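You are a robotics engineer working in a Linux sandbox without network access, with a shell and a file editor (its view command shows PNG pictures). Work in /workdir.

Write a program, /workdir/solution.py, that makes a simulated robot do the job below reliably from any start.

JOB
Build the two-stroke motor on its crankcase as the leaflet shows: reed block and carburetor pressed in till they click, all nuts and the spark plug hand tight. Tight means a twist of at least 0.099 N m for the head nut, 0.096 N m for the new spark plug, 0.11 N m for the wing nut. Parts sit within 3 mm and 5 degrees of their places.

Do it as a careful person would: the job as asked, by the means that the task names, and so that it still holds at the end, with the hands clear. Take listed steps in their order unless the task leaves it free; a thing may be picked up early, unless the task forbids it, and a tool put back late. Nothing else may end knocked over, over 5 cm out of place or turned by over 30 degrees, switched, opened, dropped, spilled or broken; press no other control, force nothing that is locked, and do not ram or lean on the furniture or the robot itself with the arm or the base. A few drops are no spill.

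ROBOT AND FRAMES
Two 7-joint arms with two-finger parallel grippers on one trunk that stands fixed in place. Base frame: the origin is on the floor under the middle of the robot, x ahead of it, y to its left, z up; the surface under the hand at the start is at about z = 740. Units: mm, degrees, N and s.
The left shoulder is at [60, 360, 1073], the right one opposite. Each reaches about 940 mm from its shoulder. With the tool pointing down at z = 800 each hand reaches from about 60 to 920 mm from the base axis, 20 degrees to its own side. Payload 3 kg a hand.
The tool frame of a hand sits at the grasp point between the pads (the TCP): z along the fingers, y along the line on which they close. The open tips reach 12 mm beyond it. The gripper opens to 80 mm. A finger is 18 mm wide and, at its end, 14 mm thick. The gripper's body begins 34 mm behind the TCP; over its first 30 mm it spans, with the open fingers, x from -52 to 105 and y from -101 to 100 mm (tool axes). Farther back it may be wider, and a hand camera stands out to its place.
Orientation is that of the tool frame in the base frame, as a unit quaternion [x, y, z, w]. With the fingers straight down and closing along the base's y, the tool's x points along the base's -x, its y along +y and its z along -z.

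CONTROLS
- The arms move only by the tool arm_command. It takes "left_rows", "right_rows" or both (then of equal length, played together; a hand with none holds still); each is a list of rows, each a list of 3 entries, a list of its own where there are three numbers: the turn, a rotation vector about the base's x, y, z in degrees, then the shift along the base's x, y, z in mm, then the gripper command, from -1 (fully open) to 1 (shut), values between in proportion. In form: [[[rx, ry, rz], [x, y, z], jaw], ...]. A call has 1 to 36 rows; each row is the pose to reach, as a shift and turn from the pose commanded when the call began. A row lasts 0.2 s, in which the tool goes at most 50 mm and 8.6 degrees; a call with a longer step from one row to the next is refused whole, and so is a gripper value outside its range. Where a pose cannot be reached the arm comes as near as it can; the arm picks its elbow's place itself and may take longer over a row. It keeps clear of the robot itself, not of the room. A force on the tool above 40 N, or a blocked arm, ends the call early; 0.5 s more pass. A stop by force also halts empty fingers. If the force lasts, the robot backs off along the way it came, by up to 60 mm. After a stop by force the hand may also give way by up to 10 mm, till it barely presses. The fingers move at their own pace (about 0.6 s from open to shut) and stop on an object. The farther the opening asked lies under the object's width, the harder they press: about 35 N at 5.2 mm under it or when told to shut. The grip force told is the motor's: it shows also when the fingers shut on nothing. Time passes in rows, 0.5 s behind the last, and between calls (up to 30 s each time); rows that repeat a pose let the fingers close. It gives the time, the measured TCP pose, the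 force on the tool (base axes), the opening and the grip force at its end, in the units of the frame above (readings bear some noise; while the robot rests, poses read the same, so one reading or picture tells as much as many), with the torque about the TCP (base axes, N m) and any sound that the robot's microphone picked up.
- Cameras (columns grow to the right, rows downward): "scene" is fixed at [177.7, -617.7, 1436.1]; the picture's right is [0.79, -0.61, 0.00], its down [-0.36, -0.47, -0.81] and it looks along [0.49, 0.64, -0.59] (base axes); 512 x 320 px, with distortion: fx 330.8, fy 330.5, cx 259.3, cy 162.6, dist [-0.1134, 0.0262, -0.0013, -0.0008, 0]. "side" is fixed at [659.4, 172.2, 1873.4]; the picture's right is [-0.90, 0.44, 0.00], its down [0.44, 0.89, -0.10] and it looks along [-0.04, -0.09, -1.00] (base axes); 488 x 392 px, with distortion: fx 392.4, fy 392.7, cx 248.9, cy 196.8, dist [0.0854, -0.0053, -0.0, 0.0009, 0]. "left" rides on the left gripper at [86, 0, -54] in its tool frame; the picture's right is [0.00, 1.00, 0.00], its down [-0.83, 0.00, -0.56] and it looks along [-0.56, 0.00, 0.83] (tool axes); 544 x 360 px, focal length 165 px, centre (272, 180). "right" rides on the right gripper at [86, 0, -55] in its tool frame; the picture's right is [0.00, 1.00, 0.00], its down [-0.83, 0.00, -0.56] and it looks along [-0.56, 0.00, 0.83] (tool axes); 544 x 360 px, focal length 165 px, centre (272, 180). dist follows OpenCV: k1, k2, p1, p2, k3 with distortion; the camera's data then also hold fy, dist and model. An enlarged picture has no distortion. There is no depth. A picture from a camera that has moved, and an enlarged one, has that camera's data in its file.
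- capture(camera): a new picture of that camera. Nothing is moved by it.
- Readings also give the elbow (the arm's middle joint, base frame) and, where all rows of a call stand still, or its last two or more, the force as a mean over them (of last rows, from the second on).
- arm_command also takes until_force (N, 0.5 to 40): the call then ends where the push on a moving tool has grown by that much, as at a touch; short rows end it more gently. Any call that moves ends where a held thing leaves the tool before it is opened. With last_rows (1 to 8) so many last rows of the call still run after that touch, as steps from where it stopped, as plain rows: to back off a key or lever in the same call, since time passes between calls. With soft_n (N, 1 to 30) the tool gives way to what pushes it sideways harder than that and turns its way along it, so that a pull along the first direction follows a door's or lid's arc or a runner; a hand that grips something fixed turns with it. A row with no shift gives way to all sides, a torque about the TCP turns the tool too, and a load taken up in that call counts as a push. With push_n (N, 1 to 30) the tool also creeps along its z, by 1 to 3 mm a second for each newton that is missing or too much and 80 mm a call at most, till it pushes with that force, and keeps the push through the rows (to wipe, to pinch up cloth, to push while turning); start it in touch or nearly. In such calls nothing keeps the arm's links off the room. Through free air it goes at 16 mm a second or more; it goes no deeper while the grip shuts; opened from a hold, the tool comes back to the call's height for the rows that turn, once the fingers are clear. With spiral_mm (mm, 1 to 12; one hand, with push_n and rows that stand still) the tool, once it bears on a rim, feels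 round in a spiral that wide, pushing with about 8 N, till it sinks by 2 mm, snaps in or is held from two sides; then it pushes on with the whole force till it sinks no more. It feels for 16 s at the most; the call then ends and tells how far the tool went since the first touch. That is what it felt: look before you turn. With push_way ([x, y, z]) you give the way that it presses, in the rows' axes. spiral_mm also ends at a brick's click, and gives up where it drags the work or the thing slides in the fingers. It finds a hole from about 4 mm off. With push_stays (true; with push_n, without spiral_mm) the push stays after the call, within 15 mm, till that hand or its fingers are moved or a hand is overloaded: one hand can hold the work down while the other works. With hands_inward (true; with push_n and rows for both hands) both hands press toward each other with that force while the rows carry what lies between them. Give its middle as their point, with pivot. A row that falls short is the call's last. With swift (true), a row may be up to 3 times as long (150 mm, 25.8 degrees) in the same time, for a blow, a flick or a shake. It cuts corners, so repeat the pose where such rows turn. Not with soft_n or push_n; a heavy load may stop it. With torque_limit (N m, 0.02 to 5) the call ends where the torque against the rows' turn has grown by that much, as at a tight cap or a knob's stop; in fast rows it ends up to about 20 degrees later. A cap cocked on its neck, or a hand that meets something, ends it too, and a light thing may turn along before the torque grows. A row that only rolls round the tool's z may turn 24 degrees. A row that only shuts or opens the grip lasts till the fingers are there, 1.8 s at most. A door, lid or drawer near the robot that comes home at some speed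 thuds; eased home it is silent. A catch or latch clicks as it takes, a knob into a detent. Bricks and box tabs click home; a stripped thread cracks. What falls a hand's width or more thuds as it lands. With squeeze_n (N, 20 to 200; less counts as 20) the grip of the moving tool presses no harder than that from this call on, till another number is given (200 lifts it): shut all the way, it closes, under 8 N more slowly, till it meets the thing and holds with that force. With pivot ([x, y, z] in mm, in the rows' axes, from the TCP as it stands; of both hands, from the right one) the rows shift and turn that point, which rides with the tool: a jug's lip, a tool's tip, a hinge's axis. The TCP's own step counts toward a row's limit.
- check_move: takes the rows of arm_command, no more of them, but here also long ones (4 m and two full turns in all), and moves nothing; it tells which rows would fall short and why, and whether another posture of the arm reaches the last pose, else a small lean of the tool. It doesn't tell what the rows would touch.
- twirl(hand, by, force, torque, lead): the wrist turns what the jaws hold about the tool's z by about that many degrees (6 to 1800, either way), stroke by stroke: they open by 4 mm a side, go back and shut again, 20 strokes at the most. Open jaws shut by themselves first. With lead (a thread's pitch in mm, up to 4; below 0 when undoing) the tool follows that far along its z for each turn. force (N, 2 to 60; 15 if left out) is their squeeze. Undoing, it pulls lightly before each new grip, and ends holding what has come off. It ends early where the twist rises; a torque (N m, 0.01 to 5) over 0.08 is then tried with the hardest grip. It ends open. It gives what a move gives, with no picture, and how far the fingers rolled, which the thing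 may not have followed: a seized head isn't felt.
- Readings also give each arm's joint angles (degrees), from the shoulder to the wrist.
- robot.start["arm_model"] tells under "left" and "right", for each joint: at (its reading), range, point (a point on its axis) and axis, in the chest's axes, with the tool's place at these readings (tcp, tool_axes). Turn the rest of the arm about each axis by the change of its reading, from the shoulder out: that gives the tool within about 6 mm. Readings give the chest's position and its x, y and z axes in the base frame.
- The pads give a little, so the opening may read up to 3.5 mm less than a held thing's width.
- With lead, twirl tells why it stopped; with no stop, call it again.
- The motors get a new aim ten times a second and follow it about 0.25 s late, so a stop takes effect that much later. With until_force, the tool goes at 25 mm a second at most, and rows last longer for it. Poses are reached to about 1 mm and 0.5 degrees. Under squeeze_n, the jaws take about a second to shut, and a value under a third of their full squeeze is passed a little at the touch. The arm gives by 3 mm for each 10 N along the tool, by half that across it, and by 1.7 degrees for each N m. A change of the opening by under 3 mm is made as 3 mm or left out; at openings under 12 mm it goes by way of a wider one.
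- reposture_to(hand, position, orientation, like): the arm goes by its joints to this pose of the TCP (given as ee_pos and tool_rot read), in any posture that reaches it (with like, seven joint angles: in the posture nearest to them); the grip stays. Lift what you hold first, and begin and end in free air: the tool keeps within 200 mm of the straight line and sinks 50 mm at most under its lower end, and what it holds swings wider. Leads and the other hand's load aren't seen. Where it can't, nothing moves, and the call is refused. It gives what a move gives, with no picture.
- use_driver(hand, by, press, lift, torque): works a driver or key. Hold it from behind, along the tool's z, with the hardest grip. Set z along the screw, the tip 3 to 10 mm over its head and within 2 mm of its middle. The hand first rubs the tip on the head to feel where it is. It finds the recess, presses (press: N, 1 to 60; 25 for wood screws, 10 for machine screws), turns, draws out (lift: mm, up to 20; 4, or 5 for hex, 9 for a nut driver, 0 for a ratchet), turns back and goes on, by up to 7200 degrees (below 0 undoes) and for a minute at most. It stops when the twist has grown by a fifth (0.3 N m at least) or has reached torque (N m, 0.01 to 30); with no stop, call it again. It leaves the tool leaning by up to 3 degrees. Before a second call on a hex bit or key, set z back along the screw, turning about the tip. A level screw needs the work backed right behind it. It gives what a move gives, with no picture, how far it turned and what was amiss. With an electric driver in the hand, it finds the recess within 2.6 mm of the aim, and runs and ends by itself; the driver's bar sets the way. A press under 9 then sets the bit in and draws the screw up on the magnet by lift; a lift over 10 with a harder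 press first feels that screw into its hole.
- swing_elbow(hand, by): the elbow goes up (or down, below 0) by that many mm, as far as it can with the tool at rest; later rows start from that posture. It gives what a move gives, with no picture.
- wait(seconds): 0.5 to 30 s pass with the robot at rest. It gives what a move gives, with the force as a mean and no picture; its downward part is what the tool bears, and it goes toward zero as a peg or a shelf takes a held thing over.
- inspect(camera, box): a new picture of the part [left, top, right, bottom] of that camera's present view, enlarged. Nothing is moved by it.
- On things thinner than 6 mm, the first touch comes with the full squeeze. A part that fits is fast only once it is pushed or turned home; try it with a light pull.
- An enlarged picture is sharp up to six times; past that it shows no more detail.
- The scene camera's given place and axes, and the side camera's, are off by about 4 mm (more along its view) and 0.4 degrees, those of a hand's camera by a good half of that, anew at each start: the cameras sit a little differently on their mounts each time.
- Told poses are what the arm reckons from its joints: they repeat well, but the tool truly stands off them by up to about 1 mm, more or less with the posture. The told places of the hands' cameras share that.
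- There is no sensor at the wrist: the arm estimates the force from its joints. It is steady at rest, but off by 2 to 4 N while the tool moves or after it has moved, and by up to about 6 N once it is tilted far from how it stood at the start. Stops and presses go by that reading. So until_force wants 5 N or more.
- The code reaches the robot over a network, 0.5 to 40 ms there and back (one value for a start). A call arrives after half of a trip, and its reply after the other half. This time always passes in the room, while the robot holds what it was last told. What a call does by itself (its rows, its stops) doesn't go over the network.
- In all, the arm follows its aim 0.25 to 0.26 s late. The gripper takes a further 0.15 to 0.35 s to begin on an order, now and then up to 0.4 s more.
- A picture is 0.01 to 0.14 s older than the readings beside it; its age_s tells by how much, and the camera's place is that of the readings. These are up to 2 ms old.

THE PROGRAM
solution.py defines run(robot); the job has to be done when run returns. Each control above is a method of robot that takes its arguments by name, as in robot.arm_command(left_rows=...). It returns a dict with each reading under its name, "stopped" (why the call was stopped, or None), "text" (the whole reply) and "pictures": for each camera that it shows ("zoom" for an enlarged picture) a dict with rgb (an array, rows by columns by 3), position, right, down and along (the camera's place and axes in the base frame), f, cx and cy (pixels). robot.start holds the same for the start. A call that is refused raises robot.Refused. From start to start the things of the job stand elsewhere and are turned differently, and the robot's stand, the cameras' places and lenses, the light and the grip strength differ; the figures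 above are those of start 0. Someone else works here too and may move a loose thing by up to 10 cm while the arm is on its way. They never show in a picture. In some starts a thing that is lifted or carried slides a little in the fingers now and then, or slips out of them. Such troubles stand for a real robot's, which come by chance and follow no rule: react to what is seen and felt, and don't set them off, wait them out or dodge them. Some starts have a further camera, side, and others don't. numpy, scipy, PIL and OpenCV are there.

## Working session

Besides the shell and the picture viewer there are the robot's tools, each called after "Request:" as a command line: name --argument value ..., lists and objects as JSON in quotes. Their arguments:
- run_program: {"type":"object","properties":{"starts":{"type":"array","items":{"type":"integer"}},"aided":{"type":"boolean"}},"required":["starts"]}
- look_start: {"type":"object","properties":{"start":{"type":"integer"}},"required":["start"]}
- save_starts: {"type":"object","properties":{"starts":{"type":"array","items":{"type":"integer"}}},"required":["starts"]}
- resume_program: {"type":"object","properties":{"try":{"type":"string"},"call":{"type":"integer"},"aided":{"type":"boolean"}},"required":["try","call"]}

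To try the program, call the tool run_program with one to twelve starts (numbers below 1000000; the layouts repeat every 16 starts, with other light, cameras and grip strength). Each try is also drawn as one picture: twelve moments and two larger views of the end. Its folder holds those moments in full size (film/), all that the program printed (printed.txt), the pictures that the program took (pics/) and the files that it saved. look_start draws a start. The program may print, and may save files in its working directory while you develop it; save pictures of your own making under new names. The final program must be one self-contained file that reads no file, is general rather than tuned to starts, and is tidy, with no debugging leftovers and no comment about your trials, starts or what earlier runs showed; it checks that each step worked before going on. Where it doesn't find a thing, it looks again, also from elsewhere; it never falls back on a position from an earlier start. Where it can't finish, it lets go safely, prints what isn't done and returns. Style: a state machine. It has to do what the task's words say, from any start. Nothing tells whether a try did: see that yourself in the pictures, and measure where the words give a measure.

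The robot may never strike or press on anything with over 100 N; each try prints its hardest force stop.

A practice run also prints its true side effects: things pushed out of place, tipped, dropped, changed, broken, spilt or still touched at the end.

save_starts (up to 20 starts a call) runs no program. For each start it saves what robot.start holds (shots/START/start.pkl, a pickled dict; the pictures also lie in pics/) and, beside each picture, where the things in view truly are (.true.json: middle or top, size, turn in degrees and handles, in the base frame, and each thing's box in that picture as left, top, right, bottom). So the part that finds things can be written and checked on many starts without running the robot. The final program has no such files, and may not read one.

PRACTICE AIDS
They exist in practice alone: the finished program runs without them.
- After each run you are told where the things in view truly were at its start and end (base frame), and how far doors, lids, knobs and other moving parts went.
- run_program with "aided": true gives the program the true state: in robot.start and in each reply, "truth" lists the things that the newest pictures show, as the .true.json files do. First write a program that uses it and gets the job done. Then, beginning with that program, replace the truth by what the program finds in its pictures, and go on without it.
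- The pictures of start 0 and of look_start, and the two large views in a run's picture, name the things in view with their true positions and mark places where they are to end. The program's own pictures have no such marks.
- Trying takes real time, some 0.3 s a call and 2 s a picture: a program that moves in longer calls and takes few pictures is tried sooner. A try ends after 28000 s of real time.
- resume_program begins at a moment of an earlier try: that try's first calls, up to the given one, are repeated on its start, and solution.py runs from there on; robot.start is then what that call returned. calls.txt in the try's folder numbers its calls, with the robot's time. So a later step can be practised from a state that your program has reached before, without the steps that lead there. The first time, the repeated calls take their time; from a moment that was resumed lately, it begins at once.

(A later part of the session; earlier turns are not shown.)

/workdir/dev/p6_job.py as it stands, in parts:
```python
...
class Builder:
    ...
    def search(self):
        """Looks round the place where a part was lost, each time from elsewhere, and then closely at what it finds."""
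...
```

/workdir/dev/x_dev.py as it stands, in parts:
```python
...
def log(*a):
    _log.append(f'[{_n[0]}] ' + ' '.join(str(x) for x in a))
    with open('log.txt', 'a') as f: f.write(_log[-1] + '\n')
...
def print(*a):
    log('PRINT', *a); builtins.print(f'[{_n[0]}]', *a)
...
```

```bash
cd /workdir; for r in runs/058_*; do echo $r; awk '/RUN_DOWN/{f=1} f' $r/log.txt | grep -E "turned by|twirl|heard|RUN_DOWN|PRESS" | sed -E 's/\{.*\}//; s/F \[[^]]*\]//; s/gap.*fingers rolled/rolled/' | awk '{ if ($0 ~ /turned by/) printf "(%s lag %s) ", $5,$7; else print "\n   " substr($0,1,170)}' | grep -v '^$'; echo; done
```

```text
runs/058_start200
   [501] RUN_DOWN wing nut 18
(104.42 lag -2.58) (180.37 lag -2.95) (180.0 lag -2.95) (180.12 lag -3.07) (179.76 lag -2.84) (180.25 lag -3.08) (180.24 lag -3.33) (179.62 lag -2.95) (180.07 lag -3.02) (181.05 lag -4.06) (178.88 lag -2.95) (179.89 lag -2.84) (122.62 lag -2.29) 
   [618]     twirl r 0  [735.5, -23.0, 935.4]  M [-0.21, 0.07, 0.26] rolled: 24.0 strokes: 1
   [631]     twirl r 0  [735.2, -22.8, 934.8]  M [-0.11, 0.24, 0.3] rolled: 24.0 strokes: 1
   [646]     twirl r 0  [735.0, -22.3, 935.3]  M [-0.34, 0.02, 0.21] rolled: 24.0 strokes: 1
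   [665]     twirl r 0  [734.9, -22.5, 935.0]  M [-0.24, -0.27, 0.11] rolled: 24.0 strokes: 1
   [678]     twirl r 0  [735.1, -21.9, 935.3]  M [-0.34, 0.0, 0.11] rolled: 1.0 strokes: 2 stopped: the twist at the wrist rose to the torque asked for
   [691]     twirl r 0  [734.8, -22.1, 934.7]  M [-0.33, -0.02, 0.24] rolled: 2.0 strokes: 2 stopped: the twist at the wrist rose to the torque asked for

runs/058_start201
   [536] RUN_DOWN wing nut 18
(102.12 lag -1.34) (185.17 lag -6.51) (164.75 lag 8.74) (191.29 lag -2.55) (181.1 lag -3.65) (178.47 lag -2.12) (180.12 lag -2.24) (169.4 lag 8.36) (190.5 lag -2.14) (180.84 lag -2.98) (179.86 lag -2.84) (180.22 lag -3.06) (136.2 lag -15.05) 
   [651]     twirl r 0  [735.5, -22.9, 934.2]  M [-0.05, 0.13, 0.12] rolled: 24.0 strokes: 1
   [669]     twirl r 0  [735.4, -22.5, 934.0]  M [0.04, 0.17, 0.16] rolled: 24.0 strokes: 1
   [682]     twirl r 0  [735.1, -22.9, 934.1]  M [0.09, 0.02, 0.18] rolled: 24.0 strokes: 1
   [703]     twirl r 0  [735.4, -22.6, 934.3]  M [-0.09, -0.07, 0.11] rolled: 14.0 strokes: 2 stopped: the twist at the wrist rose to the torque asked for
   [717]     twirl r 0  [735.3, -22.6, 934.4]  M [0.07, 0.09, 0.17] rolled: 1.0 strokes: 2 stopped: the twist at the wrist rose to the torque asked for

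runs/058_start202
   [500] RUN_DOWN wing nut 18
(108.34 lag -2.74) (179.97 lag -2.72) (180.25 lag -2.97) (179.21 lag -2.17) (180.16 lag -2.34) (180.2 lag -2.54) (180.06 lag -2.61) (179.63 lag -2.24) (180.1 lag -2.33) (179.93 lag -2.27) (180.28 lag -2.55) (179.88 lag -2.43) (118.36 lag -1.39) 
   [619]     twirl r 0  [735.1, -22.0, 934.1]  M [-0.22, -0.16, 0.15] rolled: 24.0 strokes: 1
   [633]     twirl r 0  [735.0, -21.2, 933.7]  M [-0.15, -0.12, 0.14] rolled: 24.0 strokes: 1 stopped: it has come off its thread and is still held
   [634]     arm_c r 1  [735.0, -21.1, 933.7]  M [-0.1, -0.04, 0.08] gap 41.8 0.0 t 1879.4 q [20, 10, -8] heard: snap
   [649]     twirl r 0  [734.6, -21.5, 934.0]  M [-0.26, -0.17, 0.09] rolled: 24.0 strokes: 1
   [664]     twirl r 0  [734.3, -22.0, 933.8]  M [-0.47, -0.26, 0.17] rolled: 24.0 strokes: 1
   [677]     twirl r 0  [733.7, -21.4, 934.0]  M [-0.14, -0.22, 0.15] rolled: 14.0 strokes: 2 stopped: the twist at the wrist rose to the torque asked for
   [690]     twirl r 0  [733.5, -21.2, 934.0]  M [-0.29, 0.11, 0.16] rolled: 1.0 strokes: 2 stopped: the twist at the wrist rose to the torque asked for

runs/058_start203
   [509] RUN_DOWN wing nut 18
(103.92 lag -3.39) (180.28 lag -3.66) (179.59 lag -3.25) (180.12 lag -3.37) (180.78 lag -4.14) (179.24 lag -3.38) (179.75 lag -3.13) (180.13 lag -3.27) (180.1 lag -3.36) (180.59 lag -3.95) (179.56 lag -3.52) (180.36 lag -3.88) (124.93 lag -4.34) 
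   [628]     twirl r 0  [735.1, -21.7, 934.0]  M [-0.15, 0.17, -0.04] rolled: 0.0 strokes: 2 stopped: the twist at the wrist rose to the torque asked for
   [641]     twirl r 0  [735.2, -22.0, 934.1]  M [0.05, 0.11, -0.08] rolled: 1.0 strokes: 2 stopped: the twist at the wrist rose to the torque asked for

runs/058_start204
   [493] RUN_DOWN wing nut 18
(101.83 lag -0.65) (180.56 lag -1.21) (179.86 lag -1.07) (180.0 lag -1.07) (179.69 lag -0.76) (180.4 lag -1.16) (179.21 lag -0.37) (180.78 lag -1.15) (180.45 lag -1.6) (179.45 lag -1.05) (179.48 lag -0.53) (180.65 lag -1.18) (126.42 lag -3.78) 
   [617]     twirl r 0  [734.9, -21.5, 933.6]  M [-0.02, 0.02, -0.03] rolled: 2.0 strokes: 2 stopped: the twist at the wrist rose to the torque asked for
   [632]     twirl r 0  [735.2, -21.7, 933.8]  M [-0.02, -0.04, -0.17] rolled: 1.0 strokes: 2 stopped: the twist at the wrist rose to the torque asked for

runs/058_start205
   [488] RUN_DOWN wing nut 18
(107.25 lag -1.55) (179.98 lag -1.53) (180.44 lag -1.97) (179.74 lag -1.71) (179.76 lag -1.47) (180.3 lag -1.77) (180.63 lag -2.4) (179.69 lag -2.09) (179.41 lag -1.51) (171.35 lag 7.14) (189.93 lag -2.79) (179.53 lag -2.32) 
   [594]     arm_c r 2  [735.3, -23.0, 951.3]  M [0.02, 0.12, 0.01] gap 8.6 0.1 t 1659.3 q [47, -33, 26] heard: pop stopped in row 2 (right hand): the held thing left the to
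(118.6 lag -1.62) 
   [596]     arm_c r 16  [736.2, -22.5, 950.6]  M [-0.11, 0.05, -0.09] gap 8.6 0.1 t 1663.3 q [36, -14, 11] heard: snap
   [611]     twirl r 0  [736.1, -22.5, 934.2]  M [-0.08, 0.13, 0.06] rolled: 24.0 strokes: 1 stopped: it has come off its thread and is still held
   [628]     twirl r 0  [735.7, -22.7, 933.2]  M [-0.05, 0.21, -0.08] rolled: 24.0 strokes: 1
   [634] PRESS_HOME wing nut 18
   [639]     arm_c l 31  [735.6, -21.5, 929.3]  M [-0.12, 0.17, 0.0] gap 37.9 0.6 t 1720.2 q [10, 35, -30] heard: snap stopped in row 29 (left hand): the force on the tool c
   [643] RUN_DOWN wing nut 18
   [654]     twirl l 0  [735.1, -21.5, 935.1]  M [0.23, 0.02, 0.14] rolled: 24.0 strokes: 1
   [660] PRESS_HOME wing nut 18
   [664]     arm_c l 31  [734.1, -21.8, 929.3]  M [0.08, 0.19, 0.04] gap 37.8 0.2 t 1759.4 q [18, 20, -17] heard: snap stopped in row 28 (left hand): the force on the tool c
   [668] RUN_DOWN wing nut 18
   [683]     twirl l 0  [735.1, -21.5, 935.1]  M [0.16, 0.2, 0.14] rolled: 24.0 strokes: 1
   [703]     twirl l 0  [734.5, -22.0, 934.6]  M [0.16, 0.08, 0.03] rolled: 2.0 strokes: 2 stopped: the twist at the wrist rose to the torque asked for
   [719]     twirl l 0  [734.4, -22.1, 934.5]  M [-0.01, -0.09, -0.04] rolled: 1.0 strokes: 2 stopped: the twist at the wrist rose to the torque asked for

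runs/058_start206
   [522] RUN_DOWN wing nut 18
(106.05 lag -1.74) (180.12 lag -1.86) (180.41 lag -2.27) (180.16 lag -2.43) (180.26 lag -2.69) (179.54 lag -2.23) (180.38 lag -2.61) (179.88 lag -2.49) (180.21 lag -2.69) (179.46 lag -2.16) (180.58 lag -2.74) (179.44 lag -2.18) (123.33 lag -4.82) 
   [639]     twirl r 0  [734.6, -21.1, 933.9]  M [0.12, -0.1, -0.22] rolled: 1.0 strokes: 2 stopped: the twist at the wrist rose to the torque asked for
   [655]     twirl r 0  [734.6, -20.7, 934.5]  M [-0.03, -0.26, -0.31] rolled: 1.0 strokes: 2 stopped: the twist at the wrist rose to the torque asked for

runs/058_start207
   [480] RUN_DOWN wing nut 18
(100.35 lag -2.91) (180.4 lag -3.31) (180.53 lag -3.83) (180.06 lag -3.89) (179.59 lag -3.48) (179.84 lag -3.32) (180.08 lag -3.4) (179.99 lag -3.38) (179.73 lag -3.11) (180.4 lag -3.51) (180.01 lag -3.52) (179.83 lag -3.35) (127.73 lag -3.52) 
   [595]     twirl r 0  [734.8, -22.1, 935.1]  M [0.25, 0.17, 0.04] rolled: 0.0 strokes: 2 stopped: the twist at the wrist rose to the torque asked for
   [608]     twirl r 0  [734.4, -22.0, 934.4]  M [0.26, 0.14, 0.06] rolled: 0.0 strokes: 2 stopped: the twist at the wrist rose to the torque asked for
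```

```bash
cd /workdir; awk '/CHOOSE wing/{f=1} f' runs/058_start207/log.txt | grep -v "  fit" | cut -c1-230 | head -120
```

```text
[460] CHOOSE wing nut 18
[460]   plan right 1 (642.69,-239.54,739.94) y82.6 t0.0 hold (0.00,0.00,17.00) y-90.0 t0.0 rock 0.0 yaw 180.0 rel 7.0 spot False wing nut -> wing nut 31  
[460] APPROACH wing nut 18
[461]     arm_c r 15  [642.7, -239.7, 831.7] F [1.1, -0.4, 0.7] M [0.05, 0.05, 0.23] gap 79.9 0.0 t 1469.3 q [12, 0, 1] 
[462] GRIP wing nut 18
[463]     arm_c r 1  [642.6, -239.6, 831.9] F [1.0, -0.4, 0.9] M [0.04, 0.06, 0.24] gap 42.9 0.1 t 1470.8 q [12, 0, 1] 
[464]     arm_c r 2  [642.2, -238.9, 792.1] F [0.5, 0.5, 0.3] M [-0.11, 0.01, 0.17] gap 42.9 0.1 t 1471.7 q [10, 1, -1] 
[465]     arm_c r 9 {'until_force': 10} [642.4, -239.3, 757.3] F [0.5, -1.0, 1.1] M [0.11, 0.09, 0.21] gap 42.9 0.2 t 1474.0 q [10, 1, -2] 
[467]     arm_c r 1 {'squeeze_n': 200.0} [642.4, -239.4, 757.2] F [0.5, -1.1, 1.0] M [0.11, 0.1, 0.21] gap 29.7 41.4 t 1475.8 q [10, 1, -2] 
[467]   NOTE before [ 0.47 -0.42 17.61] plan [ 0.  0. 17.]
[468]     arm_c r 5  [642.4, -239.5, 782.5] F [0.3, -0.7, -2.1] M [0.01, -0.01, -0.04] gap 29.7 42.0 t 1477.3 q [10, 1, -1] 
[469]   NOTE held [ 0.48 -0.08 17.2 ] slid [ 0.01 -0.08 -0.41] [-0.27 -0.99  0.09] 0.51
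[469] CARRY wing nut 18
[470]     arm_c r 12  [735.5, -21.1, 977.1] F [1.3, -1.4, -0.9] M [0.13, 0.06, 0.09] gap 29.7 41.5 t 1480.5 q [23, 5, -4] 
[471]   NOTE held [ 0.54  0.02 17.19] slid [ 0.06  0.09 -0.01] [-0.13  0.12 -0.19] 0.42
[471] INSERT wing nut 18
[473]     arm_c r 3  [736.1, -21.9, 950.4] F [-0.2, -1.5, 0.8] M [0.12, -0.04, 0.1] gap 29.7 41.8 t 1481.9 q [23, 5, -4] 
[474]   NOTE held [ 0.33 -0.09 17.85] slid [-0.21 -0.11  0.66] [0.18 2.85 0.47] 0.52
[475]     arm_c r 2  [735.0, -21.8, 946.7] F [1.4, -2.0, -0.4] M [0.28, 0.1, 0.1] gap 29.7 41.8 t 1483.0 q [24, 5, -4] 
[476]     arm_c r 8 {'until_force': 6} [734.9, -21.8, 940.2] F [0.3, -1.8, 0.1] M [0.19, 0.11, 0.25] gap 29.7 42.2 t 1485.2 q [24, 5, -4] 
[476]   NOTE first down to 5.8 False
[476]   NOTE down to 5.8 of 6.15
[476] RELEASE wing nut 18
[477]     arm_c r 1  [734.9, -21.8, 940.2] F [0.5, -1.6, 0.2] M [0.2, 0.11, 0.26] gap 42.7 0.0 t 1486.3 q [24, 5, -4] 
[478]     arm_c r 4  [734.9, -21.5, 978.2] F [0.1, -0.4, -1.0] M [0.06, 0.04, 0.0] gap 42.7 0.0 t 1487.6 q [24, 5, -4] 
[478] VERIFY wing nut 18
[479]     arm_c r 1  [734.8, -21.4, 978.4] F [0.2, -0.4, -0.8] M [0.06, 0.06, -0.01] gap 79.7 0.0 t 1488.7 q [24, 5, -4] 
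[480]   NOTE verify [ 0.03 -0.    3.97] [ -0.25   0.35 -85.77] 0.29
[480] TRUTH
[480] RUN_DOWN wing nut 18
[481]     arm_c r 3  [735.2, -21.2, 955.6] F [-0.9, -1.3, 1.0] M [0.19, -0.21, 0.11] gap 79.7 0.1 t 1490.4 q [24, 5, -4] 
[482]     arm_c r 1 {'squeeze_n': 200} [735.1, -21.1, 955.6] F [-0.7, -1.4, 1.5] M [0.22, -0.2, 0.12] gap 8.1 0.1 t 1491.7 q [24, 5, -4] 
[483]   NOTE wing nut [-0.59 -0.15  5.18] 87.08 0.45
[484]     arm_c r 11  [735.2, -21.2, 955.7] F [0.9, -4.0, -0.4] M [0.3, 0.13, 0.11] gap 8.1 0.1 t 1494.6 q [14, 19, -15] 
[485]     arm_c r 1  [735.3, -21.3, 955.6] F [0.9, -2.0, -1.6] M [0.11, 0.08, 0.15] gap 8.1 0.1 t 1495.3 q [14, 19, -14] 
[486]     arm_c r 4 {'until_force': 6} [735.0, -22.4, 944.8] F [1.4, -1.8, -0.7] M [0.16, 0.12, 0.2] gap 8.1 0.0 t 1496.7 q [14, 18, -15] 
[487]     arm_c r 15  [735.3, -21.9, 944.8] F [2.0, -1.3, 0.0] M [0.2, 0.1, 0.21] gap 8.4 0.5 t 1500.2 q [27, 0, 1] 
[488]     arm_c r 2  [735.2, -22.3, 956.2] F [1.7, -0.9, 0.1] M [0.16, 0.13, -0.07] gap 8.1 0.0 t 1501.1 q [27, 0, 0] 
[489]   NOTE wing nut [-0.62 -0.14  5.07] -13.27 0.42
[489]   NOTE turned by 100.35 lag -2.91
[490]     arm_c r 21  [735.9, -22.2, 955.4] F [-0.2, -0.2, -0.7] M [0.12, 0.03, 0.0] gap 8.1 0.0 t 1506.0 q [10, 26, -20] 
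[491]     arm_c r 4  [735.4, -21.8, 955.5] F [-0.1, -0.9, -0.7] M [0.11, 0.01, -0.02] gap 8.1 0.1 t 1507.3 q [7, 30, -24] 
[492]     arm_c r 1  [735.4, -21.8, 955.2] F [-0.3, -1.3, -0.8] M [0.16, 0.0, 0.04] gap 8.1 0.1 t 1508.0 q [7, 30, -24] 
[493]     arm_c r 4 {'until_force': 6} [735.2, -21.6, 944.7] F [-0.1, -1.2, 1.1] M [0.04, -0.02, 0.21] gap 8.1 0.1 t 1509.3 q [7, 30, -24] 
[494]     arm_c r 22  [735.0, -21.8, 944.0] F [1.3, -2.5, 0.0] M [0.25, 0.09, 0.19] gap 8.4 0.3 t 1514.3 q [25, 2, -2] 
[495]     arm_c r 3  [734.8, -22.0, 943.9] F [1.5, -0.8, 0.5] M [0.05, 0.09, 0.08] gap 8.4 0.6 t 1515.5 q [28, -2, 1] 
[496]     arm_c r 2  [735.0, -21.6, 956.6] F [0.1, -2.3, -1.5] M [0.3, -0.07, -0.01] gap 8.1 0.0 t 1516.4 q [28, -2, 1] 
[497]   NOTE wing nut [-0.52 -0.03  4.59] -13.67 0.46
[497]   NOTE turned by 180.4 lag -3.31
[498]     arm_c r 21  [734.7, -21.0, 955.0] F [0.8, -1.5, 0.9] M [0.21, -0.03, 0.17] gap 8.1 0.2 t 1521.3 q [11, 25, -19] 
[499]     arm_c r 4  [735.2, -21.3, 954.8] F [0.2, -0.6, -0.8] M [0.15, -0.01, 0.09] gap 8.1 0.2 t 1522.7 q [8, 29, -23] 
[500]     arm_c r 1  [735.2, -21.8, 954.9] F [2.6, -1.4, 0.4] M [0.16, 0.22, 0.1] gap 8.1 0.0 t 1523.5 q [8, 29, -23] 
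[501]     arm_c r 4 {'until_force': 6} [735.5, -21.6, 944.3] F [0.1, -2.1, 1.1] M [0.22, -0.02, 0.17] gap 8.1 0.0 t 1524.8 q [8, 29, -23] 
[502]     arm_c r 22  [735.1, -21.7, 943.7] F [0.6, -1.0, -1.0] M [0.11, 0.0, 0.14] gap 8.4 0.5 t 1529.7 q [26, 1, -1] 
[503]     arm_c r 3  [735.1, -22.0, 943.7] F [1.5, -1.3, -1.6] M [0.11, 0.14, 0.06] gap 8.4 0.4 t 1530.8 q [28, -3, 2] 
[504]     arm_c r 2  [734.9, -22.0, 955.8] F [0.8, -1.8, -2.0] M [0.15, 0.02, -0.15] gap 8.1 0.1 t 1531.8 q [28, -3, 2] 
[505]   NOTE wing nut [-0.92 -0.23  4.01] -14.2 0.47
[505]   NOTE turned by 180.53 lag -3.83
[506]     arm_c r 22  [735.2, -21.7, 954.5] F [0.9, -0.9, -0.7] M [0.16, 0.1, 0.05] gap 8.1 0.1 t 1536.8 q [11, 25, -20] 
[507]     arm_c r 3  [735.0, -21.4, 954.5] F [0.3, -0.6, -1.5] M [0.14, -0.16, 0.13] gap 8.1 0.0 t 1538.0 q [8, 29, -23] 
[508]     arm_c r 1  [735.1, -21.3, 954.7] F [0.4, -0.4, -2.1] M [0.11, -0.04, 0.04] gap 8.1 0.0 t 1538.7 q [9, 28, -22] 
[509]     arm_c r 4 {'until_force': 6} [735.4, -21.5, 943.5] F [-0.5, -1.0, 2.7] M [0.1, -0.14, 0.21] gap 8.1 0.0 t 1540.0 q [9, 28, -23] 
[510]     arm_c r 22  [735.1, -22.0, 943.3] F [1.1, -2.8, -1.1] M [0.26, 0.11, 0.12] gap 8.4 1.1 t 1545.0 q [26, 1, 0] 
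[511]     arm_c r 3  [735.0, -21.8, 943.5] F [1.7, -3.3, -0.4] M [0.24, 0.09, -0.04] gap 8.4 0.4 t 1546.1 q [29, -3, 2] 
[512]     arm_c r 2  [734.7, -21.5, 955.1] F [1.6, -3.6, 0.1] M [0.45, 0.08, -0.03] gap 8.1 0.1 t 1547.0 q [29, -3, 2] 
[513]   NOTE wing nut [-0.53  0.02  3.69] -14.26 0.47
[513]   NOTE turned by 180.06 lag -3.89
[514]     arm_c r 22  [735.1, -21.2, 954.9] F [1.4, -1.2, -1.6] M [0.18, 0.06, 0.14] gap 8.1 0.1 t 1552.1 q [11, 24, -19] 
[515]     arm_c r 3  [735.4, -21.6, 954.1] F [0.4, -0.8, 1.4] M [0.12, -0.04, 0.04] gap 8.1 0.1 t 1553.2 q [9, 28, -22] 
[516]     arm_c r 1  [735.2, -21.2, 954.0] F [-0.4, -0.2, 0.2] M [0.09, -0.03, 0.06] gap 8.1 0.1 t 1553.9 q [9, 28, -22] 
[517]     arm_c r 4 {'until_force': 6} [735.2, -21.0, 943.1] F [0.8, -1.3, 2.8] M [0.21, 0.08, 0.27] gap 8.1 0.0 t 1555.2 q [9, 28, -22] 
[518]     arm_c r 22  [735.1, -21.8, 943.3] F [-0.1, -2.4, -0.2] M [0.32, 0.09, 0.01] gap 8.4 0.7 t 1560.2 q [27, 0, 0] 
[519]     arm_c r 3  [734.9, -21.9, 943.3] F [-0.3, -1.8, 0.0] M [0.26, -0.05, 0.0] gap 8.4 1.1 t 1561.3 q [29, -4, 3] 
[520]     arm_c r 2  [734.9, -21.8, 955.2] F [0.2, -1.8, 1.0] M [0.24, -0.05, -0.11] gap 8.1 0.1 t 1562.2 q [29, -4, 3] 
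[521]   NOTE wing nut [-0.68  0.15  3.49] -13.84 0.47
[521]   NOTE turned by 179.59 lag -3.48
[522]     arm_c r 22  [735.0, -21.4, 954.1] F [0.1, -0.8, -0.9] M [0.07, -0.08, 0.06] gap 8.1 0.0 t 1567.3 q [11, 24, -19] 
[523]     arm_c r 3  [735.1, -21.4, 953.7] F [2.8, -1.6, 0.4] M [0.18, 0.21, 0.1] gap 8.1 0.2 t 1568.4 q [9, 28, -22] 
[524]     arm_c r 1  [734.9, -21.6, 954.2] F [0.8, -1.6, 0.7] M [0.2, 0.03, 0.07] gap 8.1 0.0 t 1569.1 q [9, 28, -22] 
[525]     arm_c r 4 {'until_force': 6} [735.1, -21.5, 942.6] F [0.9, -1.3, 0.9] M [0.23, 0.04, 0.21] gap 8.1 0.0 t 1570.5 q [9, 28, -22] 
[526]     arm_c r 22  [734.9, -21.7, 942.6] F [1.9, -1.5, 0.3] M [0.13, 0.13, 0.07] gap 8.4 0.6 t 1575.4 q [27, 0, 0] 
[527]     arm_c r 3  [735.1, -21.8, 942.7] F [1.9, -3.1, 0.4] M [0.36, 0.08, 0.11] gap 8.4 0.6 t 1576.5 q [29, -4, 3] 
[528]     arm_c r 2  [735.4, -21.7, 954.3] F [1.0, -0.3, -0.7] M [0.06, 0.14, -0.07] gap 8.1 0.0 t 1577.4 q [29, -4, 3] 
[529]   NOTE wing nut [-1.12  0.24  3.06] -13.68 0.45
[529]   NOTE turned by 179.84 lag -3.32
[530]     arm_c r 21  [735.0, -21.5, 953.4] F [1.4, -1.0, 1.3] M [0.2, 0.12, 0.07] gap 8.1 0.0 t 1582.4 q [12, 23, -18] 
[531]     arm_c r 4  [735.3, -22.0, 953.0] F [0.8, -1.6, -0.9] M [0.21, 0.03, 0.15] gap 8.1 0.0 t 1583.7 q [9, 27, -22] 
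[532]     arm_c r 1  [735.3, -21.9, 953.1] F [-0.7, -1.4, -0.2] M [0.16, -0.05, 0.2] gap 8.1 0.0 t 1584.5 q [9, 27, -21] 
[533]     arm_c r 4 {'until_force': 6} [735.0, -21.0, 942.7] F [0.7, -1.5, 1.2] M [0.27, 0.1, 0.28] gap 8.1 0.1 t 1585.8 q [9, 27, -22] 
[534]     arm_c r 22  [735.1, -21.6, 942.6] F [1.1, -2.3, -0.3] M [0.27, 0.12, 0.08] gap 8.4 0.1 t 1590.7 q [27, 0, 0] 
[535]     arm_c r 3  [735.2, -21.8, 942.8] F [1.4, -0.5, -0.9] M [0.03, 0.17, 0.14] gap 8.4 0.6 t 1591.8 q [29, -4, 4] 
[536]     arm_c r 2  [735.2, -21.9, 954.2] F [2.6, -2.1, -0.3] M [0.31, 0.24, -0.07] gap 8.1 0.0 t 1592.8 q [29, -4, 3] 
[537]   NOTE wing nut [-0.82 -0.04  2.7 ] -13.76 0.43
[537]   NOTE turned by 180.08 lag -3.4
[538]     arm_c r 22  [735.3, -21.5, 953.1] F [-0.5, -0.9, 0.5] M [0.08, -0.1, 0.12] gap 8.1 0.0 t 1597.8 q [11, 24, -19] 
[539]     arm_c r 3  [734.8, -21.7, 952.9] F [1.5, -0.7, 0.9] M [0.09, 0.11, 0.0] gap 8.1 0.1 t 1599.1 q [9, 28, -22] 
[540]     arm_c r 1  [734.7, -21.4, 953.0] F [0.2, -2.0, 1.1] M [0.25, -0.02, -0.03] gap 8.1 0.1 t 1599.8 q [9, 27, -21] 
[541]     arm_c r 4 {'until_force': 6} [735.3, -21.3, 941.9] F [1.8, -1.7, 1.0] M [0.18, 0.1, 0.28] gap 8.1 0.1 t 1601.2 q [9, 27, -22] 
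[542]     arm_c r 22  [735.2, -21.3, 942.2] F [1.9, -2.3, -0.1] M [0.19, 0.13, 0.05] gap 8.4 0.6 t 1606.1 q [27, -1, 0] 
[543]     arm_c r 3  [735.5, -21.8, 941.6] F [1.5, -3.1, 2.0] M [0.26, 0.21, 0.07] gap 8.1 0.5 t 1607.4 q [29, -4, 4] 
[544]     arm_c r 2  [735.5, -21.8, 953.4] F [1.6, -3.1, -1.3] M [0.35, 0.06, 0.0] gap 8.1 0.0 t 1608.3 q [29, -4, 4] 
[545]   NOTE wing nut [-0.87  0.15  2.23] -13.75 0.47
[545]   NOTE turned by 179.99 lag -3.38
[546]     arm_c r 22  [735.1, -21.2, 952.8] F [-0.9, -0.8, 0.8] M [0.17, -0.16, 0.1] gap 8.1 0.0 t 1613.4 q [11, 24, -19] 
[547]     arm_c r 3  [735.5, -22.3, 952.3] F [-1.0, -1.8, 2.4] M [0.29, -0.1, 0.05] gap 8.1 0.0 t 1614.5 q [9, 27, -22] 
[548]     arm_c r 1  [735.3, -21.5, 951.9] F [0.7, -1.2, 1.8] M [0.18, 0.09, 0.12] gap 8.1 0.1 t 1615.2 q [10, 27, -22] 
[549]     arm_c r 4 {'until_force': 6} [735.3, -21.2, 942.1] F [2.8, -0.3, -0.5] M [0.07, 0.22, 0.24] gap 8.1 0.0 t 1616.5 q [9, 27, -22] 
[550]     arm_c r 22  [735.2, -21.7, 941.7] F [1.2, -1.5, 0.5] M [0.2, 0.21, 0.03] gap 8.4 0.6 t 1621.6 q [27, -1, 1] 
[551]     arm_c r 3  [735.1, -22.0, 941.6] F [1.0, -0.6, -0.7] M [0.11, 0.14, 0.05] gap 8.4 0.6 t 1622.7 q [30, -4, 4] 
[552]     arm_c r 2  [735.1, -21.9, 953.4] F [2.4, -2.2, 0.2] M [0.24, 0.22, -0.16] gap 8.1 0.1 t 1623.6 q [30, -4, 4] 
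[553]   NOTE wing nut [-0.95  0.12  1.84] -13.47 0.47
[553]   NOTE turned by 179.73 lag -3.11
[554]     arm_c r 21  [735.8, -21.7, 952.9] F [1.0, -1.9, 1.2] M [0.26, 0.07, 0.08] gap 8.1 0.0 t 1628.5 q [12, 22, -18] 
[555]     arm_c r 4  [735.2, -21.4, 951.5] F [0.2, -2.1, 0.4] M [0.33, 0.03, 0.07] gap 8.1 0.0 t 1629.9 q [9, 27, -22] 
[556]     arm_c r 1  [735.1, -21.1, 952.0] F [-0.3, -0.2, -0.5] M [0.14, -0.04, 0.03] gap 8.1 0.1 t 1630.6 q [9, 27, -22] 
[557]     arm_c r 4 {'until_force': 6} [735.5, -22.1, 941.2] F [0.0, -0.3, 0.7] M [-0.03, 0.06, 0.21] gap 8.1 0.1 t 1631.9 q [9, 27, -22] 
[558]     arm_c r 22  [735.2, -21.6, 941.2] F [0.8, -2.1, 1.8] M [0.18, 0.08, 0.15] gap 8.4 0.7 t 1636.9 q [27, -1, 0] 
[559]     arm_c r 3  [735.3, -21.9, 941.2] F [2.4, -2.7, 0.1] M [0.25, 0.2, 0.01] gap 8.4 1.4 t 1638.0 q [30, -5, 4] 
[560]     arm_c r 2  [735.1, -22.0, 953.0] F [2.8, -0.8, -1.5] M [0.18, 0.39, -0.06] gap 8.1 0.0 t 1638.9 q [30, -5, 4] 
[561]   NOTE wing nut [-0.92  0.03  1.44] -13.88 0.45
```

```bash
cd /workdir; cat > /tmp/t50.py <<'E'
import glob,re
for r in sorted(glob.glob('runs/0[3-9]*_*')):
    try: L=open(r+'/log.txt').read().split('\n')
    except: continue
    i=[k for k,l in enumerate(L) if 'RUN_DOWN' in l]
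    if not i: continue
    L2=L[i[0]:]
    t=[float(re.search(r'turned by (\S+)',l).group(1)) for l in L2 if 'turned by' in l]
    tw=[(re.search(r'rolled: (\S+)',l).group(1).split('.')[0]+('T' if 'rose to' in l else 'o' if 'come off' in l else '')) for l in L2 if 'twirl' in l and 'rolled' in l]
    v=[l for l in L[:i[0]] if 'NOTE verify' in l]
    w=[l for l in L2 if 'NOTE wing nut' in l]
    fd=[l for l in L[:i[0]] if 'first down' in l]
    print(r[5:],round(sum(t)),' '.join(tw),'| first',w[0].split('nut')[1] if w else '', '| last',w[-1].split('nut')[1] if w else '', fd[-1].split('to')[1] if fd else '')
E
python /tmp/t50.py
```

```text
035_start0 0 55 55 10o 29o 38o 55 10o 28o 55 1o 55 16T | first  [-0.45  0.14  5.02] -90.28 0.56 | last  [-0.3  -0.53  0.17] -42.66 0.55  8.32 False
036_start1 0  | first  [-1.03 -0.    5.04] -89.96 0.53 | last  [-1.03 -0.    5.04] -89.96 0.53  9.11 False
036_start10 0 55 55 55o 55o 55 55 55 55 55 55 20 55 55 55 55 55 55 55 55 55 55 55 55 55 20 55 38 55 55 55 | first  [-0.11  0.04  4.99] 89.61 0.5 | last  [-0.    0.39  0.84] 86.46 0.45  7.13 False
036_start11 0  | first  [-0.18 -0.04  5.18] 89.19 0.45 | last  [-0.18 -0.04  5.18] 89.19 0.45  8.44 False
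036_start2 0 55 55 34o 55 38 55 16o 29o 38 55 38o 55 55 55 55 55 55 55 55 55 55 55 55 55 38 19 55 55 55 55 | first  [-0.92 -0.08  4.94] 90.38 0.51 | last  [-0.77  0.38  0.69] -37.83 0.54  8.59 False
036_start3 0 55 38o 55 55 25T | first  [-0.73 -0.14  4.85] 91.49 0.54 | last  [-0.09 -0.56  0.12] -35.0 0.53  8.15 False
036_start8 0 55 55 55 55o 2T | first  [-0.82  0.1   5.06] 90.16 0.54 | last  [-1.04 -0.57 -0.06] -51.55 0.59  8.22 False
039_start0 2247 1T | first  [-0.63  0.16  5.09] -90.19 0.54 | last  [ 0.16 -0.1   0.2 ] 2.71 0.55  8.22 False
043_start13 2214 24o 24 24 24 2T | first  [-0.53  0.27  5.07] -90.34 0.52 | last  [-0.43 -0.5  -0.22] -58.24 0.55  7.21 False
043_start4 2216 24 24 24 24 2T | first  [-1.11 -0.18  5.24] -84.81 0.49 | last  [-0.44 -0.76 -0.04] -55.46 0.45  8.24 False
043_start5 2202 24 24 24 24 24 24o 24 24 24 24 24 24 24 24 24 24 24 24 24 24 24 24 24 24o 24 24 24 24 24o 24 24 24 24 24 24 24o 24 24 24 24 24 24 24o 24 24 24 24 24 24 24 24 24 24 24 24 24 24 24 24 24 24o 24 24 24 24 24 24 24 24 24 24 24 24 24 24 24 24 24 24 24 24 24 24 24 24 24 24 24 24 24 24 24 24 24 24 24 24 24 24 24 24 24 24 24 24 24 24 24 24 24 24 24 24 24 24 24 24 24 24 24o 24 24 24 24 24 24 24 24 24 24 24 24 24 24 24 24 24 24 24 24 24 24 24 24 24 24 24 24 24 24 24 24 24 24 24 24 24 24 24 24 24 24 24 24 24 24 24 24 24 24 24 24 24 24 24 24 24 24 24 24 24 24 24 24 24 24 24 24 24 24 24 24 24 24 24 24 24 24 24 24 24 24 24 24o 24 24 | first  [-0.67 -0.07  4.98] 90.38 0.56 | last  [-0.65 -0.44 -0.25] -81.91 0.49  8.13 False
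043_start6 2202 24 24o 24o 24 1T | first  [-0.66 -0.08  5.12] -89.6 0.55 | last  [-0.7  -0.27 -0.16] -54.85 0.53  8.35 False
046_start103 2207 24o 24o 24 13o 2T 1T | first  [-0.43 -0.39  5.11] -89.33 0.5 | last  [-0.77 -0.73 -0.03] -69.37 0.47  7.35 False
046_start104 2212 24 24 24o 24 2T 2T | first  [-0.55  0.51  5.21] -88.03 0.48 | last  [-0.58  0.11  0.01] -64.94 0.49  8.13 False
046_start105 2207 24o 24 24 24 1T 2T | first  [-0.45 -0.16  5.19] -88.36 0.5 | last  [-0.37 -0.44 -0.09] -62.35 0.49  7.84 False
046_start107 2216 24 24 24 14T 1T | first  [-0.9  -0.26  5.19] -86.47 0.49 | last  [-0.51 -0.54 -0.12] -56.23 0.5  7.94 False
046_start108 2223 24 24o 13o 24 2T 1T | first  [-0.87 -0.49  5.21] -82.52 0.42 | last  [-0.36 -0.54 -0.13] -62.23 0.51  7.18 False
046_start96 2206 13o 24 24 14T 1T | first  [-0.5  -0.38  4.97] 89.49 0.56 | last  [-0.76 -0.14 -0.08] -61.37 0.52  8.2 False
046_start97 2206 24 24 24 24 1T 2T | first  [-0.24 -0.16  5.1 ] -81.33 0.5 | last  [-0.09 -0.13 -0.11] -59.68 0.42  8.21 False
046_start99 2207 24 24 24 24o 2T 1T | first  [-0.53  0.09  5.08] -88.09 0.52 | last  [-0.02 -0.33 -0.09] -62.11 0.55  7.2 False
055_start112 2206 24 24 24 24 1T 2T | first  [-0.72 -0.22  5.09] -87.97 0.49 | last  [-1.42 -0.03  0.05] -62.79 0.47  8.39 False
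055_start116 2204 24o 24 24 13o 1o 2T 1T | first  [-0.76  0.3   5.16] 78.06 0.51 | last  [-0.17 -0.04  0.14] -63.17 0.51  8.65 False
055_start117 2216 24 24 24 14T 1T | first  [-0.62  0.    5.11] -88.49 0.55 | last  [-0.59  0.15 -0.05] -63.08 0.43  8.55 False
055_start118 2224 24o 24 24o 13o 1o 2T 1T | first  [ 0.18 -0.07  5.11] 91.94 0.54 | last  [-0.21 -0.46 -0.17] -71.77 0.51  7.14 False
055_start121 2207 24 24 1o 24 24o 1T 1T | first  [-0.44  0.42  5.22] 81.33 0.45 | last  [-0.4   0.09 -0.2 ] -68.23 0.46  8.73 False
055_start124 2207 24 24 24 1T 1T | first  [-0.38 -0.07  5.23] -93.64 0.4 | last  [-0.35 -0.36  0.01] -64.34 0.46  8.77 False
058_start200 2207 24 24 24 24 1T 2T | first  [-0.36  0.28  5.  ] -88.58 0.52 | last  [-0.5   0.03  0.14] -63.54 0.52  8.23 False
058_start201 2220 24 24 24 14T 1T | first  [-0.42 -0.57  5.13] -89.63 0.53 | last  [-0.27 -0.71  0.01] -63.17 0.5  8.43 False
058_start202 2206 24 24o 24 24 14T 1T | first  [-0.55  0.22  4.91] -84.73 0.53 | last  [-0.95 -0.26 -0.14] -67.32 0.46  7.71 False
058_start203 2209 0T 1T | first  [-0.2  -0.25  5.08] -89.81 0.48 | last  [ 0.4  -0.65  0.35] 38.17 0.47  7.82 False
058_start204 2209 2T 1T | first  [-0.25 -0.19  5.09] -89.18 0.45 | last  [-0.22  0.07  0.49] 40.3 0.44  8.65 False
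058_start205 2207 24o 24 24 24 2T 1T | first  [-0.25  0.52  5.17] -84.78 0.46 | last  [-0.31 -0.24  0.06] -64.59 0.48  9.12 False
058_start206 2210 1T 1T | first  [0.02 0.33 5.1 ] -86.06 0.57 | last  [-0.22  0.77  0.59] 42.48 0.43  8.77 False
058_start207 2209 0T 0T | first  [-0.59 -0.15  5.18] 87.08 0.45 | last  [-0.3  -0.33  0.21] 37.18 0.51  5.8 False
```

```bash
cd /workdir; awk '/CHOOSE wing/{f=1} f' runs/058_start207/log.txt | grep -v "  fit" | cut -c1-250 | tail -52; cat dev/p4_hand.py | sed -n 60,219p
```

```text
[577]   NOTE turned by 179.83 lag -3.35
[578]     arm_c r 21  [735.2, -22.1, 951.2] F [2.1, -1.8, -0.3] M [0.24, 0.14, -0.03] gap 8.1 0.0 t 1674.4 q [12, 22, -18] 
[579]     arm_c r 4  [734.9, -21.6, 950.9] F [2.2, -0.1, -1.7] M [0.09, 0.21, 0.19] gap 8.1 0.1 t 1675.7 q [9, 27, -22] 
[580]     arm_c r 1  [734.8, -21.9, 950.3] F [1.4, -0.5, -1.2] M [0.15, 0.01, 0.13] gap 8.1 0.1 t 1676.4 q [10, 27, -22] 
[581]     arm_c r 4 {'until_force': 6} [735.0, -21.1, 939.9] F [1.9, -2.8, 0.6] M [0.29, 0.19, 0.22] gap 8.1 0.1 t 1677.7 q [10, 27, -22] 
[582]     arm_c r 18  [734.9, -21.4, 940.3] F [0.8, -1.9, 0.7] M [0.16, 0.04, 0.05] gap 9.2 0.1 t 1682.6 q [24, 4, -3] 
[583]     arm_c r 2  [735.0, -21.6, 952.2] F [0.9, -1.4, -1.3] M [0.2, 0.05, -0.06] gap 9.2 0.1 t 1683.5 q [24, 4, -3] 
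[584]   NOTE wing nut [-0.44 -0.2   0.34] 38.56 0.35
[584]   NOTE turned by 127.73 lag -3.52
[584] TIGHTEN wing nut 18
[585]     arm_c r 16  [735.0, -21.5, 950.0] F [1.9, -1.4, -0.9] M [0.16, 0.17, 0.1] gap 9.2 0.0 t 1687.5 q [14, 19, -15] 
[586]     arm_c r 1  [735.0, -21.4, 950.0] F [2.0, -1.5, -0.8] M [0.17, 0.16, 0.1] gap 42.1 0.0 t 1688.6 q [14, 19, -15] 
[587]   NOTE wing nut [ 0.03 -0.17  0.23] 38.85 0.52
[588]     arm_c r 1  [735.0, -21.5, 950.1] F [1.0, -1.8, -0.3] M [0.21, 0.08, 0.1] gap 42.1 0.1 t 1689.5 q [14, 19, -15] 
[589]     arm_c r 4 {'until_force': 8} [734.9, -21.6, 935.2] F [2.5, -1.9, 1.3] M [0.26, 0.2, 0.24] gap 42.1 0.1 t 1690.8 q [14, 19, -15] 
[590]   NOTE wing nut [-0.11 -0.41  0.01] 38.85 0.52
[591]     arm_c r 1  [734.9, -21.7, 935.0] F [2.6, -1.1, 0.6] M [0.19, 0.25, 0.19] gap 42.1 0.1 t 1691.7 q [14, 19, -15] 
[592]     arm_c r 1  [735.1, -22.0, 935.2] F [1.9, -0.7, 1.3] M [0.1, 0.23, 0.07] gap 42.1 0.0 t 1692.4 q [14, 19, -15] 
[593]     arm_c r 1  [735.1, -21.9, 934.9] F [-0.5, -0.6, -0.4] M [0.11, -0.1, 0.08] gap 42.1 0.0 t 1693.2 q [14, 19, -15] 
[594]     arm_c r 1  [735.2, -22.1, 934.9] F [2.0, -0.2, -0.5] M [0.07, 0.17, 0.1] gap 42.1 0.1 t 1693.9 q [14, 19, -15] 
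[595]     twirl r 0 {'by': 24.0, 'force': 40, 'torque': 0.16} [734.8, -22.1, 935.1] F [0.9, -2.8, -1.2] M [0.25, 0.17, 0.04] gap 45.6 0.0 t 1706.5 q [14, 19, -15] fingers rolled: 0.0 strokes: 2 stopped: the twist at the wrist rose to the torque asked
[596]     arm_c r 1  [734.8, -22.1, 935.1] F [1.0, -2.8, -1.1] M [0.24, 0.17, 0.05] gap 41.6 0.0 t 1707.7 q [14, 19, -15] 
[596] TRUTH
[597]     arm_c r 1  [734.7, -22.3, 954.6] F [0.3, -0.5, -1.4] M [-0.07, 0.09, -0.05] gap 41.6 0.2 t 1708.4 q [14, 19, -15] 
[597] TIGHTEN wing nut 18
[598]     arm_c r 3  [735.0, -21.5, 950.4] F [0.5, 0.4, 0.8] M [-0.03, -0.01, 0.18] gap 41.6 0.1 t 1709.6 q [15, 18, -14] 
[599]     arm_c r 1  [735.2, -21.7, 950.7] F [0.9, 0.6, 0.7] M [-0.05, 0.03, 0.16] gap 41.6 0.1 t 1710.4 q [15, 18, -14] 
[600]   NOTE wing nut [-0.16 -0.25  0.31] 37.21 0.54
[601]     arm_c r 1  [735.2, -21.6, 950.9] F [0.6, -0.9, 1.0] M [0.01, -0.05, 0.15] gap 41.6 0.2 t 1711.2 q [14, 19, -15] 
[602]     arm_c r 5 {'until_force': 8} [735.5, -21.6, 934.5] F [0.4, -1.8, 1.3] M [0.3, -0.02, 0.21] gap 41.6 0.2 t 1712.8 q [14, 19, -15] 
[603]   NOTE wing nut [-0.3  -0.33  0.21] 37.18 0.51
[604]     arm_c r 1  [735.1, -22.0, 934.6] F [0.2, 1.0, 1.9] M [-0.01, -0.07, 0.14] gap 41.6 0.1 t 1713.7 q [14, 19, -15] 
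[605]     arm_c r 1  [734.6, -21.8, 934.5] F [1.9, 0.5, 0.7] M [0.1, 0.1, 0.17] gap 41.6 0.0 t 1714.4 q [14, 19, -15] 
[606]     arm_c r 1  [734.7, -22.0, 934.4] F [2.0, -1.0, -0.4] M [0.26, 0.11, 0.1] gap 41.6 0.2 t 1715.1 q [14, 19, -16] 
[607]     arm_c r 1  [734.7, -22.0, 935.2] F [0.7, -1.6, 0.7] M [0.31, -0.02, -0.01] gap 41.6 0.1 t 1715.8 q [14, 19, -15] 
[608]     twirl r 0 {'by': 24.0, 'force': 40, 'torque': 0.16} [734.4, -22.0, 934.4] F [1.8, -3.0, -0.6] M [0.26, 0.14, 0.06] gap 45.6 0.0 t 1728.1 q [14, 19, -15] fingers rolled: 0.0 strokes: 2 stopped: the twist at the wrist rose to the torque asked
[609]     arm_c r 1  [734.4, -22.0, 934.4] F [1.9, -3.0, -0.5] M [0.26, 0.15, 0.05] gap 41.6 0.0 t 1729.3 q [14, 19, -15] 
[609] TRUTH
[610]     arm_c r 1  [734.5, -22.2, 953.9] F [2.8, -1.2, 0.8] M [0.15, 0.21, 0.05] gap 41.6 0.1 t 1730.1 q [14, 19, -15] 
[610] RELEASE wing nut 18
[611]     arm_c r 1  [734.5, -22.0, 954.2] F [2.7, -1.3, 0.9] M [0.17, 0.21, 0.06] gap 41.6 0.1 t 1730.8 q [14, 19, -15] 
[612]     arm_c r 4  [734.5, -22.0, 992.5] F [2.1, -2.4, -1.4] M [0.24, 0.2, -0.14] gap 41.6 0.2 t 1732.1 q [14, 19, -14] 
[612] VERIFY wing nut 18
[613]     arm_c r 1  [734.2, -21.8, 992.2] F [2.1, -2.8, -1.4] M [0.27, 0.18, -0.13] gap 79.7 0.1 t 1733.2 q [14, 19, -14] 
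[614]   NOTE verify [-0.09  0.08  0.72] [  0.65   0.3  -54.79] 0.48
[614] TRUTH
[614] CHOOSE  19
[614] FINISH  19
[615]     arm_c l 3  [389.9, 329.4, 1112.7] F [-0.6, -0.2, 1.3] M [0.14, -0.11, 0.02] gap 79.9 0.0 t 1734.8 q [1, 4, 2] 
[616]     arm_c r 23  [390.3, -330.2, 1112.3] F [1.2, 1.4, 0.4] M [-0.11, 0.23, 0.12] gap 79.7 0.0 t 1740.0 q [-7, 10, 7] 
[616] PRINT The motor is built.
[616] END 2318
        """The direction across the tool's axis in which the wrist joint lies."""
        way = self.shoulder - place
        return unit(way - (way @ axis) * axis)

    def wrist(self, pose):
        return pose[:3, 3] - WRIST_BACK * pose[:3, 2] + WRIST_ASIDE * self.inward(pose[:3, 3], pose[:3, 2])

    def spare_reach(self, pose):
        return UPPER_ARM + FOREARM - norm(self.wrist(pose) - self.shoulder)

    def within_reach(self, pose, spare):
        """The pose, drawn in toward the shoulder where it is too far."""
        while self.spare_reach(pose) < spare and norm((pose[:3, 3] - self.shoulder)[:2]) > 300:
            pose = shifted(pose, 3 * self.inward(pose[:3, 3], UP))
        return pose

    def forearm(self, pose):
        """The forearm's frame at the wrist with the elbow up (z along it, y toward its side cover), and the wrist's bend."""
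        out = frame(self.wrist(pose))
        way, axis = out[:3, 3] - self.shoulder, pose[:3, 2]
        dip = math.acos(min(1.0, (FOREARM ** 2 + way @ way - UPPER_ARM ** 2) / (2 * FOREARM * norm(way)))) + FOREARM_KINK
        across = unit(np.cross(UP, way))
        along = math.cos(dip) * unit(way) + math.sin(dip) * np.cross(across, unit(way))
        hinge = np.cross(along, axis)
        cover = -self.sign * unit(hinge)
        out[:3, :3] = np.column_stack([np.cross(cover, along), cover, along])
        return out, math.degrees(math.atan2(hinge @ across, along @ axis))

    def roll(self, pose):
        """The angle that the last joint takes at this pose."""
        inward = self.inward(pose[:3, 3], pose[:3, 2])
        angle = self.sign * math.degrees(math.atan2(inward @ pose[:3, 1], inward @ pose[:3, 0]))
        middle = sum(self.roll_range) / 2
        return middle + wrapped(angle - middle)

    def spare_roll(self, pose):
        roll = self.roll(pose)
        return min(roll - self.roll_range[0], self.roll_range[1] - roll)

    def posed(self, place, axis, roll):
        axis = unit(np.asarray(axis, float))
        inward, pose = self.inward(place, axis), frame(place)
        pose[:3, :3] = np.column_stack([inward, np.cross(axis, inward), axis])
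        return pose @ frame(yaw=-self.sign * roll)

    def leaning(self, place, lean, roll):
        """The tool at this place with its fingers leaning away from the shoulder by so many degrees."""
        place = np.asarray(place, float)
        return self.posed(place, -UP - math.tan(math.radians(lean)) * self.inward(place, UP), roll)

    def route(self, start, end, count):
        """Poses from start to end along which the last joint stays within its range."""
        shares = np.arange(1, count + 1) / count
        first, last = self.roll(start), self.roll(end)
        if abs(last - first) < 45:
            return [between(start, end, share) for share in shares]
        blends = [(1 - share) * start + share * end for share in shares]
        return [self.posed(blend[:3, 3], blend[:3, 2], first + share * (last - first)) for blend, share in zip(blends, shares)]

    # Moving

    def call(self, control, **arguments):
        reply = getattr(self.robot, control)(**arguments)
        self.sounds += re.findall("snap|pop", "".join(re.findall("heard:.*", reply["text"])))
        return reply

    def send(self, control, **arguments):
        try:
            self.reading = self.call(control, **arguments)
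        except self.robot.Refused as refusal:
            return f"the robot refused: {refusal}"
        self.aim = self.pose
        return self.reading["stopped"]

    def command(self, steps, **options):
        """Plays steps, each a shift and a turn from the present aim; tells why the call stopped, if it did."""
        jaw = float(np.clip(1 - 2 * self.asked_gap / FULL_GAP, -1, 1))
        rows = [[np.degrees(step[3:]).tolist(), step[:3].tolist(), jaw] for step in steps]
        aim = nudged(self.aim, steps[-1])
        stop = self.send("arm_command", **{self.side + "_rows": rows}, **options)
        if not stop and norm((aim - self.pose)[:3, 3]) < 2.5 and norm(turn_between(aim, self.pose)) < 1.5:
            self.aim = between(aim, self.pose, 0.25)
        return stop or ("the arm fell short" if norm((aim - self.pose)[:3, 3]) > 12 or norm(turn_between(aim, self.pose)) > 6 else None)

    def move(self, *goals, pace=ROW_SHIFT, **options):
        """Goes through the poses at so many mm a row; tells why it stopped short, if it did."""
        poses, start = [], self.aim
        for goal in goals:
            turn = max(norm(turn_between(start, goal)), abs(self.roll(goal) - self.roll(start)))
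            count = max(1, math.ceil(norm(goal[:3, 3] - start[:3, 3]) / pace), math.ceil(turn / ROW_TURN))
            while True:
                leg = self.route(start, goal, count)
                if all(norm(turn_between(a, b)) <= ROW_TURN for a, b in zip([start] + leg, leg)):
                    break
                count += 1
            poses, start = poses + leg, goal
        while poses:
            steps = [pose_error(self.aim, pose) for pose in poses[:ROWS_PER_CALL]]
            steps = list(itertools.takewhile(lambda step: norm(step[3:]) < 3.0, steps))
            stop = self.command(steps, **options)
            if stop:
                return stop
            poses = poses[len(steps):]
        return None

    def settle(self, goal, within):
        """Goes to the goal until it is hit closely: the joints move in small steps, so each go lands elsewhere."""
        for go in range(16):
            self.move(turned(goal, 0.7 * (-1) ** go))
            if go * within > 0.5 and norm((self.pose - goal)[:2, 3]) < within + 0.015 * go:
                return

    def straighten(self):
        self.send("reposture_to", hand=self.side, position=self.rest[:3, 3].tolist(),
                  orientation=Rotation.from_matrix(self.rest[:3, :3]).as_quat().tolist(),
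                  like=list(self.robot.start[self.side + "_joint angles"]))

    def twirl(self, by, force=15, **options):
        return self.send("twirl", hand=self.side, by=by, force=force, **options)

    def push_down(self, force):
        """Presses straight down until the force is reached. The aim leans inward, as the arm gives outward under load."""
        way = 0.08 * self.inward(self.pose[:3, 3], UP) - UP
        return self.move(shifted(self.aim, (8 + 0.6 * force) * way), pace=0.75, until_force=force)

    def set_gap(self, gap, **options):
        self.asked_gap = gap
        return self.command([np.zeros(6)], **options)

    # Looking

    def settle_mount(self, poses, views):
        """Parts the camera's told place into its mount on the tool and an offset that is the same at all poses."""
        rows = np.vstack([np.hstack([pose[:3, :3], np.eye(3)[:, :2]]) for pose in poses])
        apart = np.concatenate([(view.told - pose)[:3, 3] for pose, view in zip(poses, views)])
        self.mount[:3, 3], self.offset[:2] = np.split(np.linalg.lstsq(rows, apart, rcond=None)[0], [3])
        turns = Rotation.from_matrix([pose[:3, :3].T @ view.told[:3, :3] for pose, view in zip(poses, views)])
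        self.mount[:3, :3] = turns.mean().as_matrix()
        for view in views:
            view.told = view.pose = shifted(view.told, -self.offset)
        self.calibrated = True

    def look(self, points, zoom=None):
        """An enlarged picture of the points. At a given zoom it is pieced together from as many as that takes."""
        base = self.first_view
        local = apply(inverse(self.pose @ self.mount @ self.correction), points)
        pixels = np.clip(base.centre + 0.5 + base.focal * local[:, :2] / np.maximum(local[:, 2:], 20), 0, base.size)
        low, high = pixels.min(0), pixels.max(0)
        zoom = zoom or float(np.clip(np.min(base.size / np.maximum(high - low, 1)), 1.1, MAX_ZOOM))
        tile = base.size / zoom
        counts = np.clip(np.ceil((high - low) / tile - 0.15), 1, int(zoom)).astype(int)
        corner = np.clip((low + high - counts * tile) / 2, 0, base.size - counts * tile)
        boxes = [[corner + tile * (column, row) for column in range(counts[0])] for row in range(counts[1])]
        tiles = [[self.call("inspect", camera=self.side, box=np.r_[box, box + tile].tolist())["pictures"]["zoom"]
                  for box in row] for row in boxes]
        view = View({**tiles[0][0], "rgb": np.vstack([np.hstack([one["rgb"] for one in row]) for row in tiles])},
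                    self.correction, self.offset)
        view.tool = view.told @ inverse(self.mount)
        view.blockers = [solid.placed(view.tool) for solid in finger_solids(self.gap) + GRIPPER_BODY[:1]]
        return view
```

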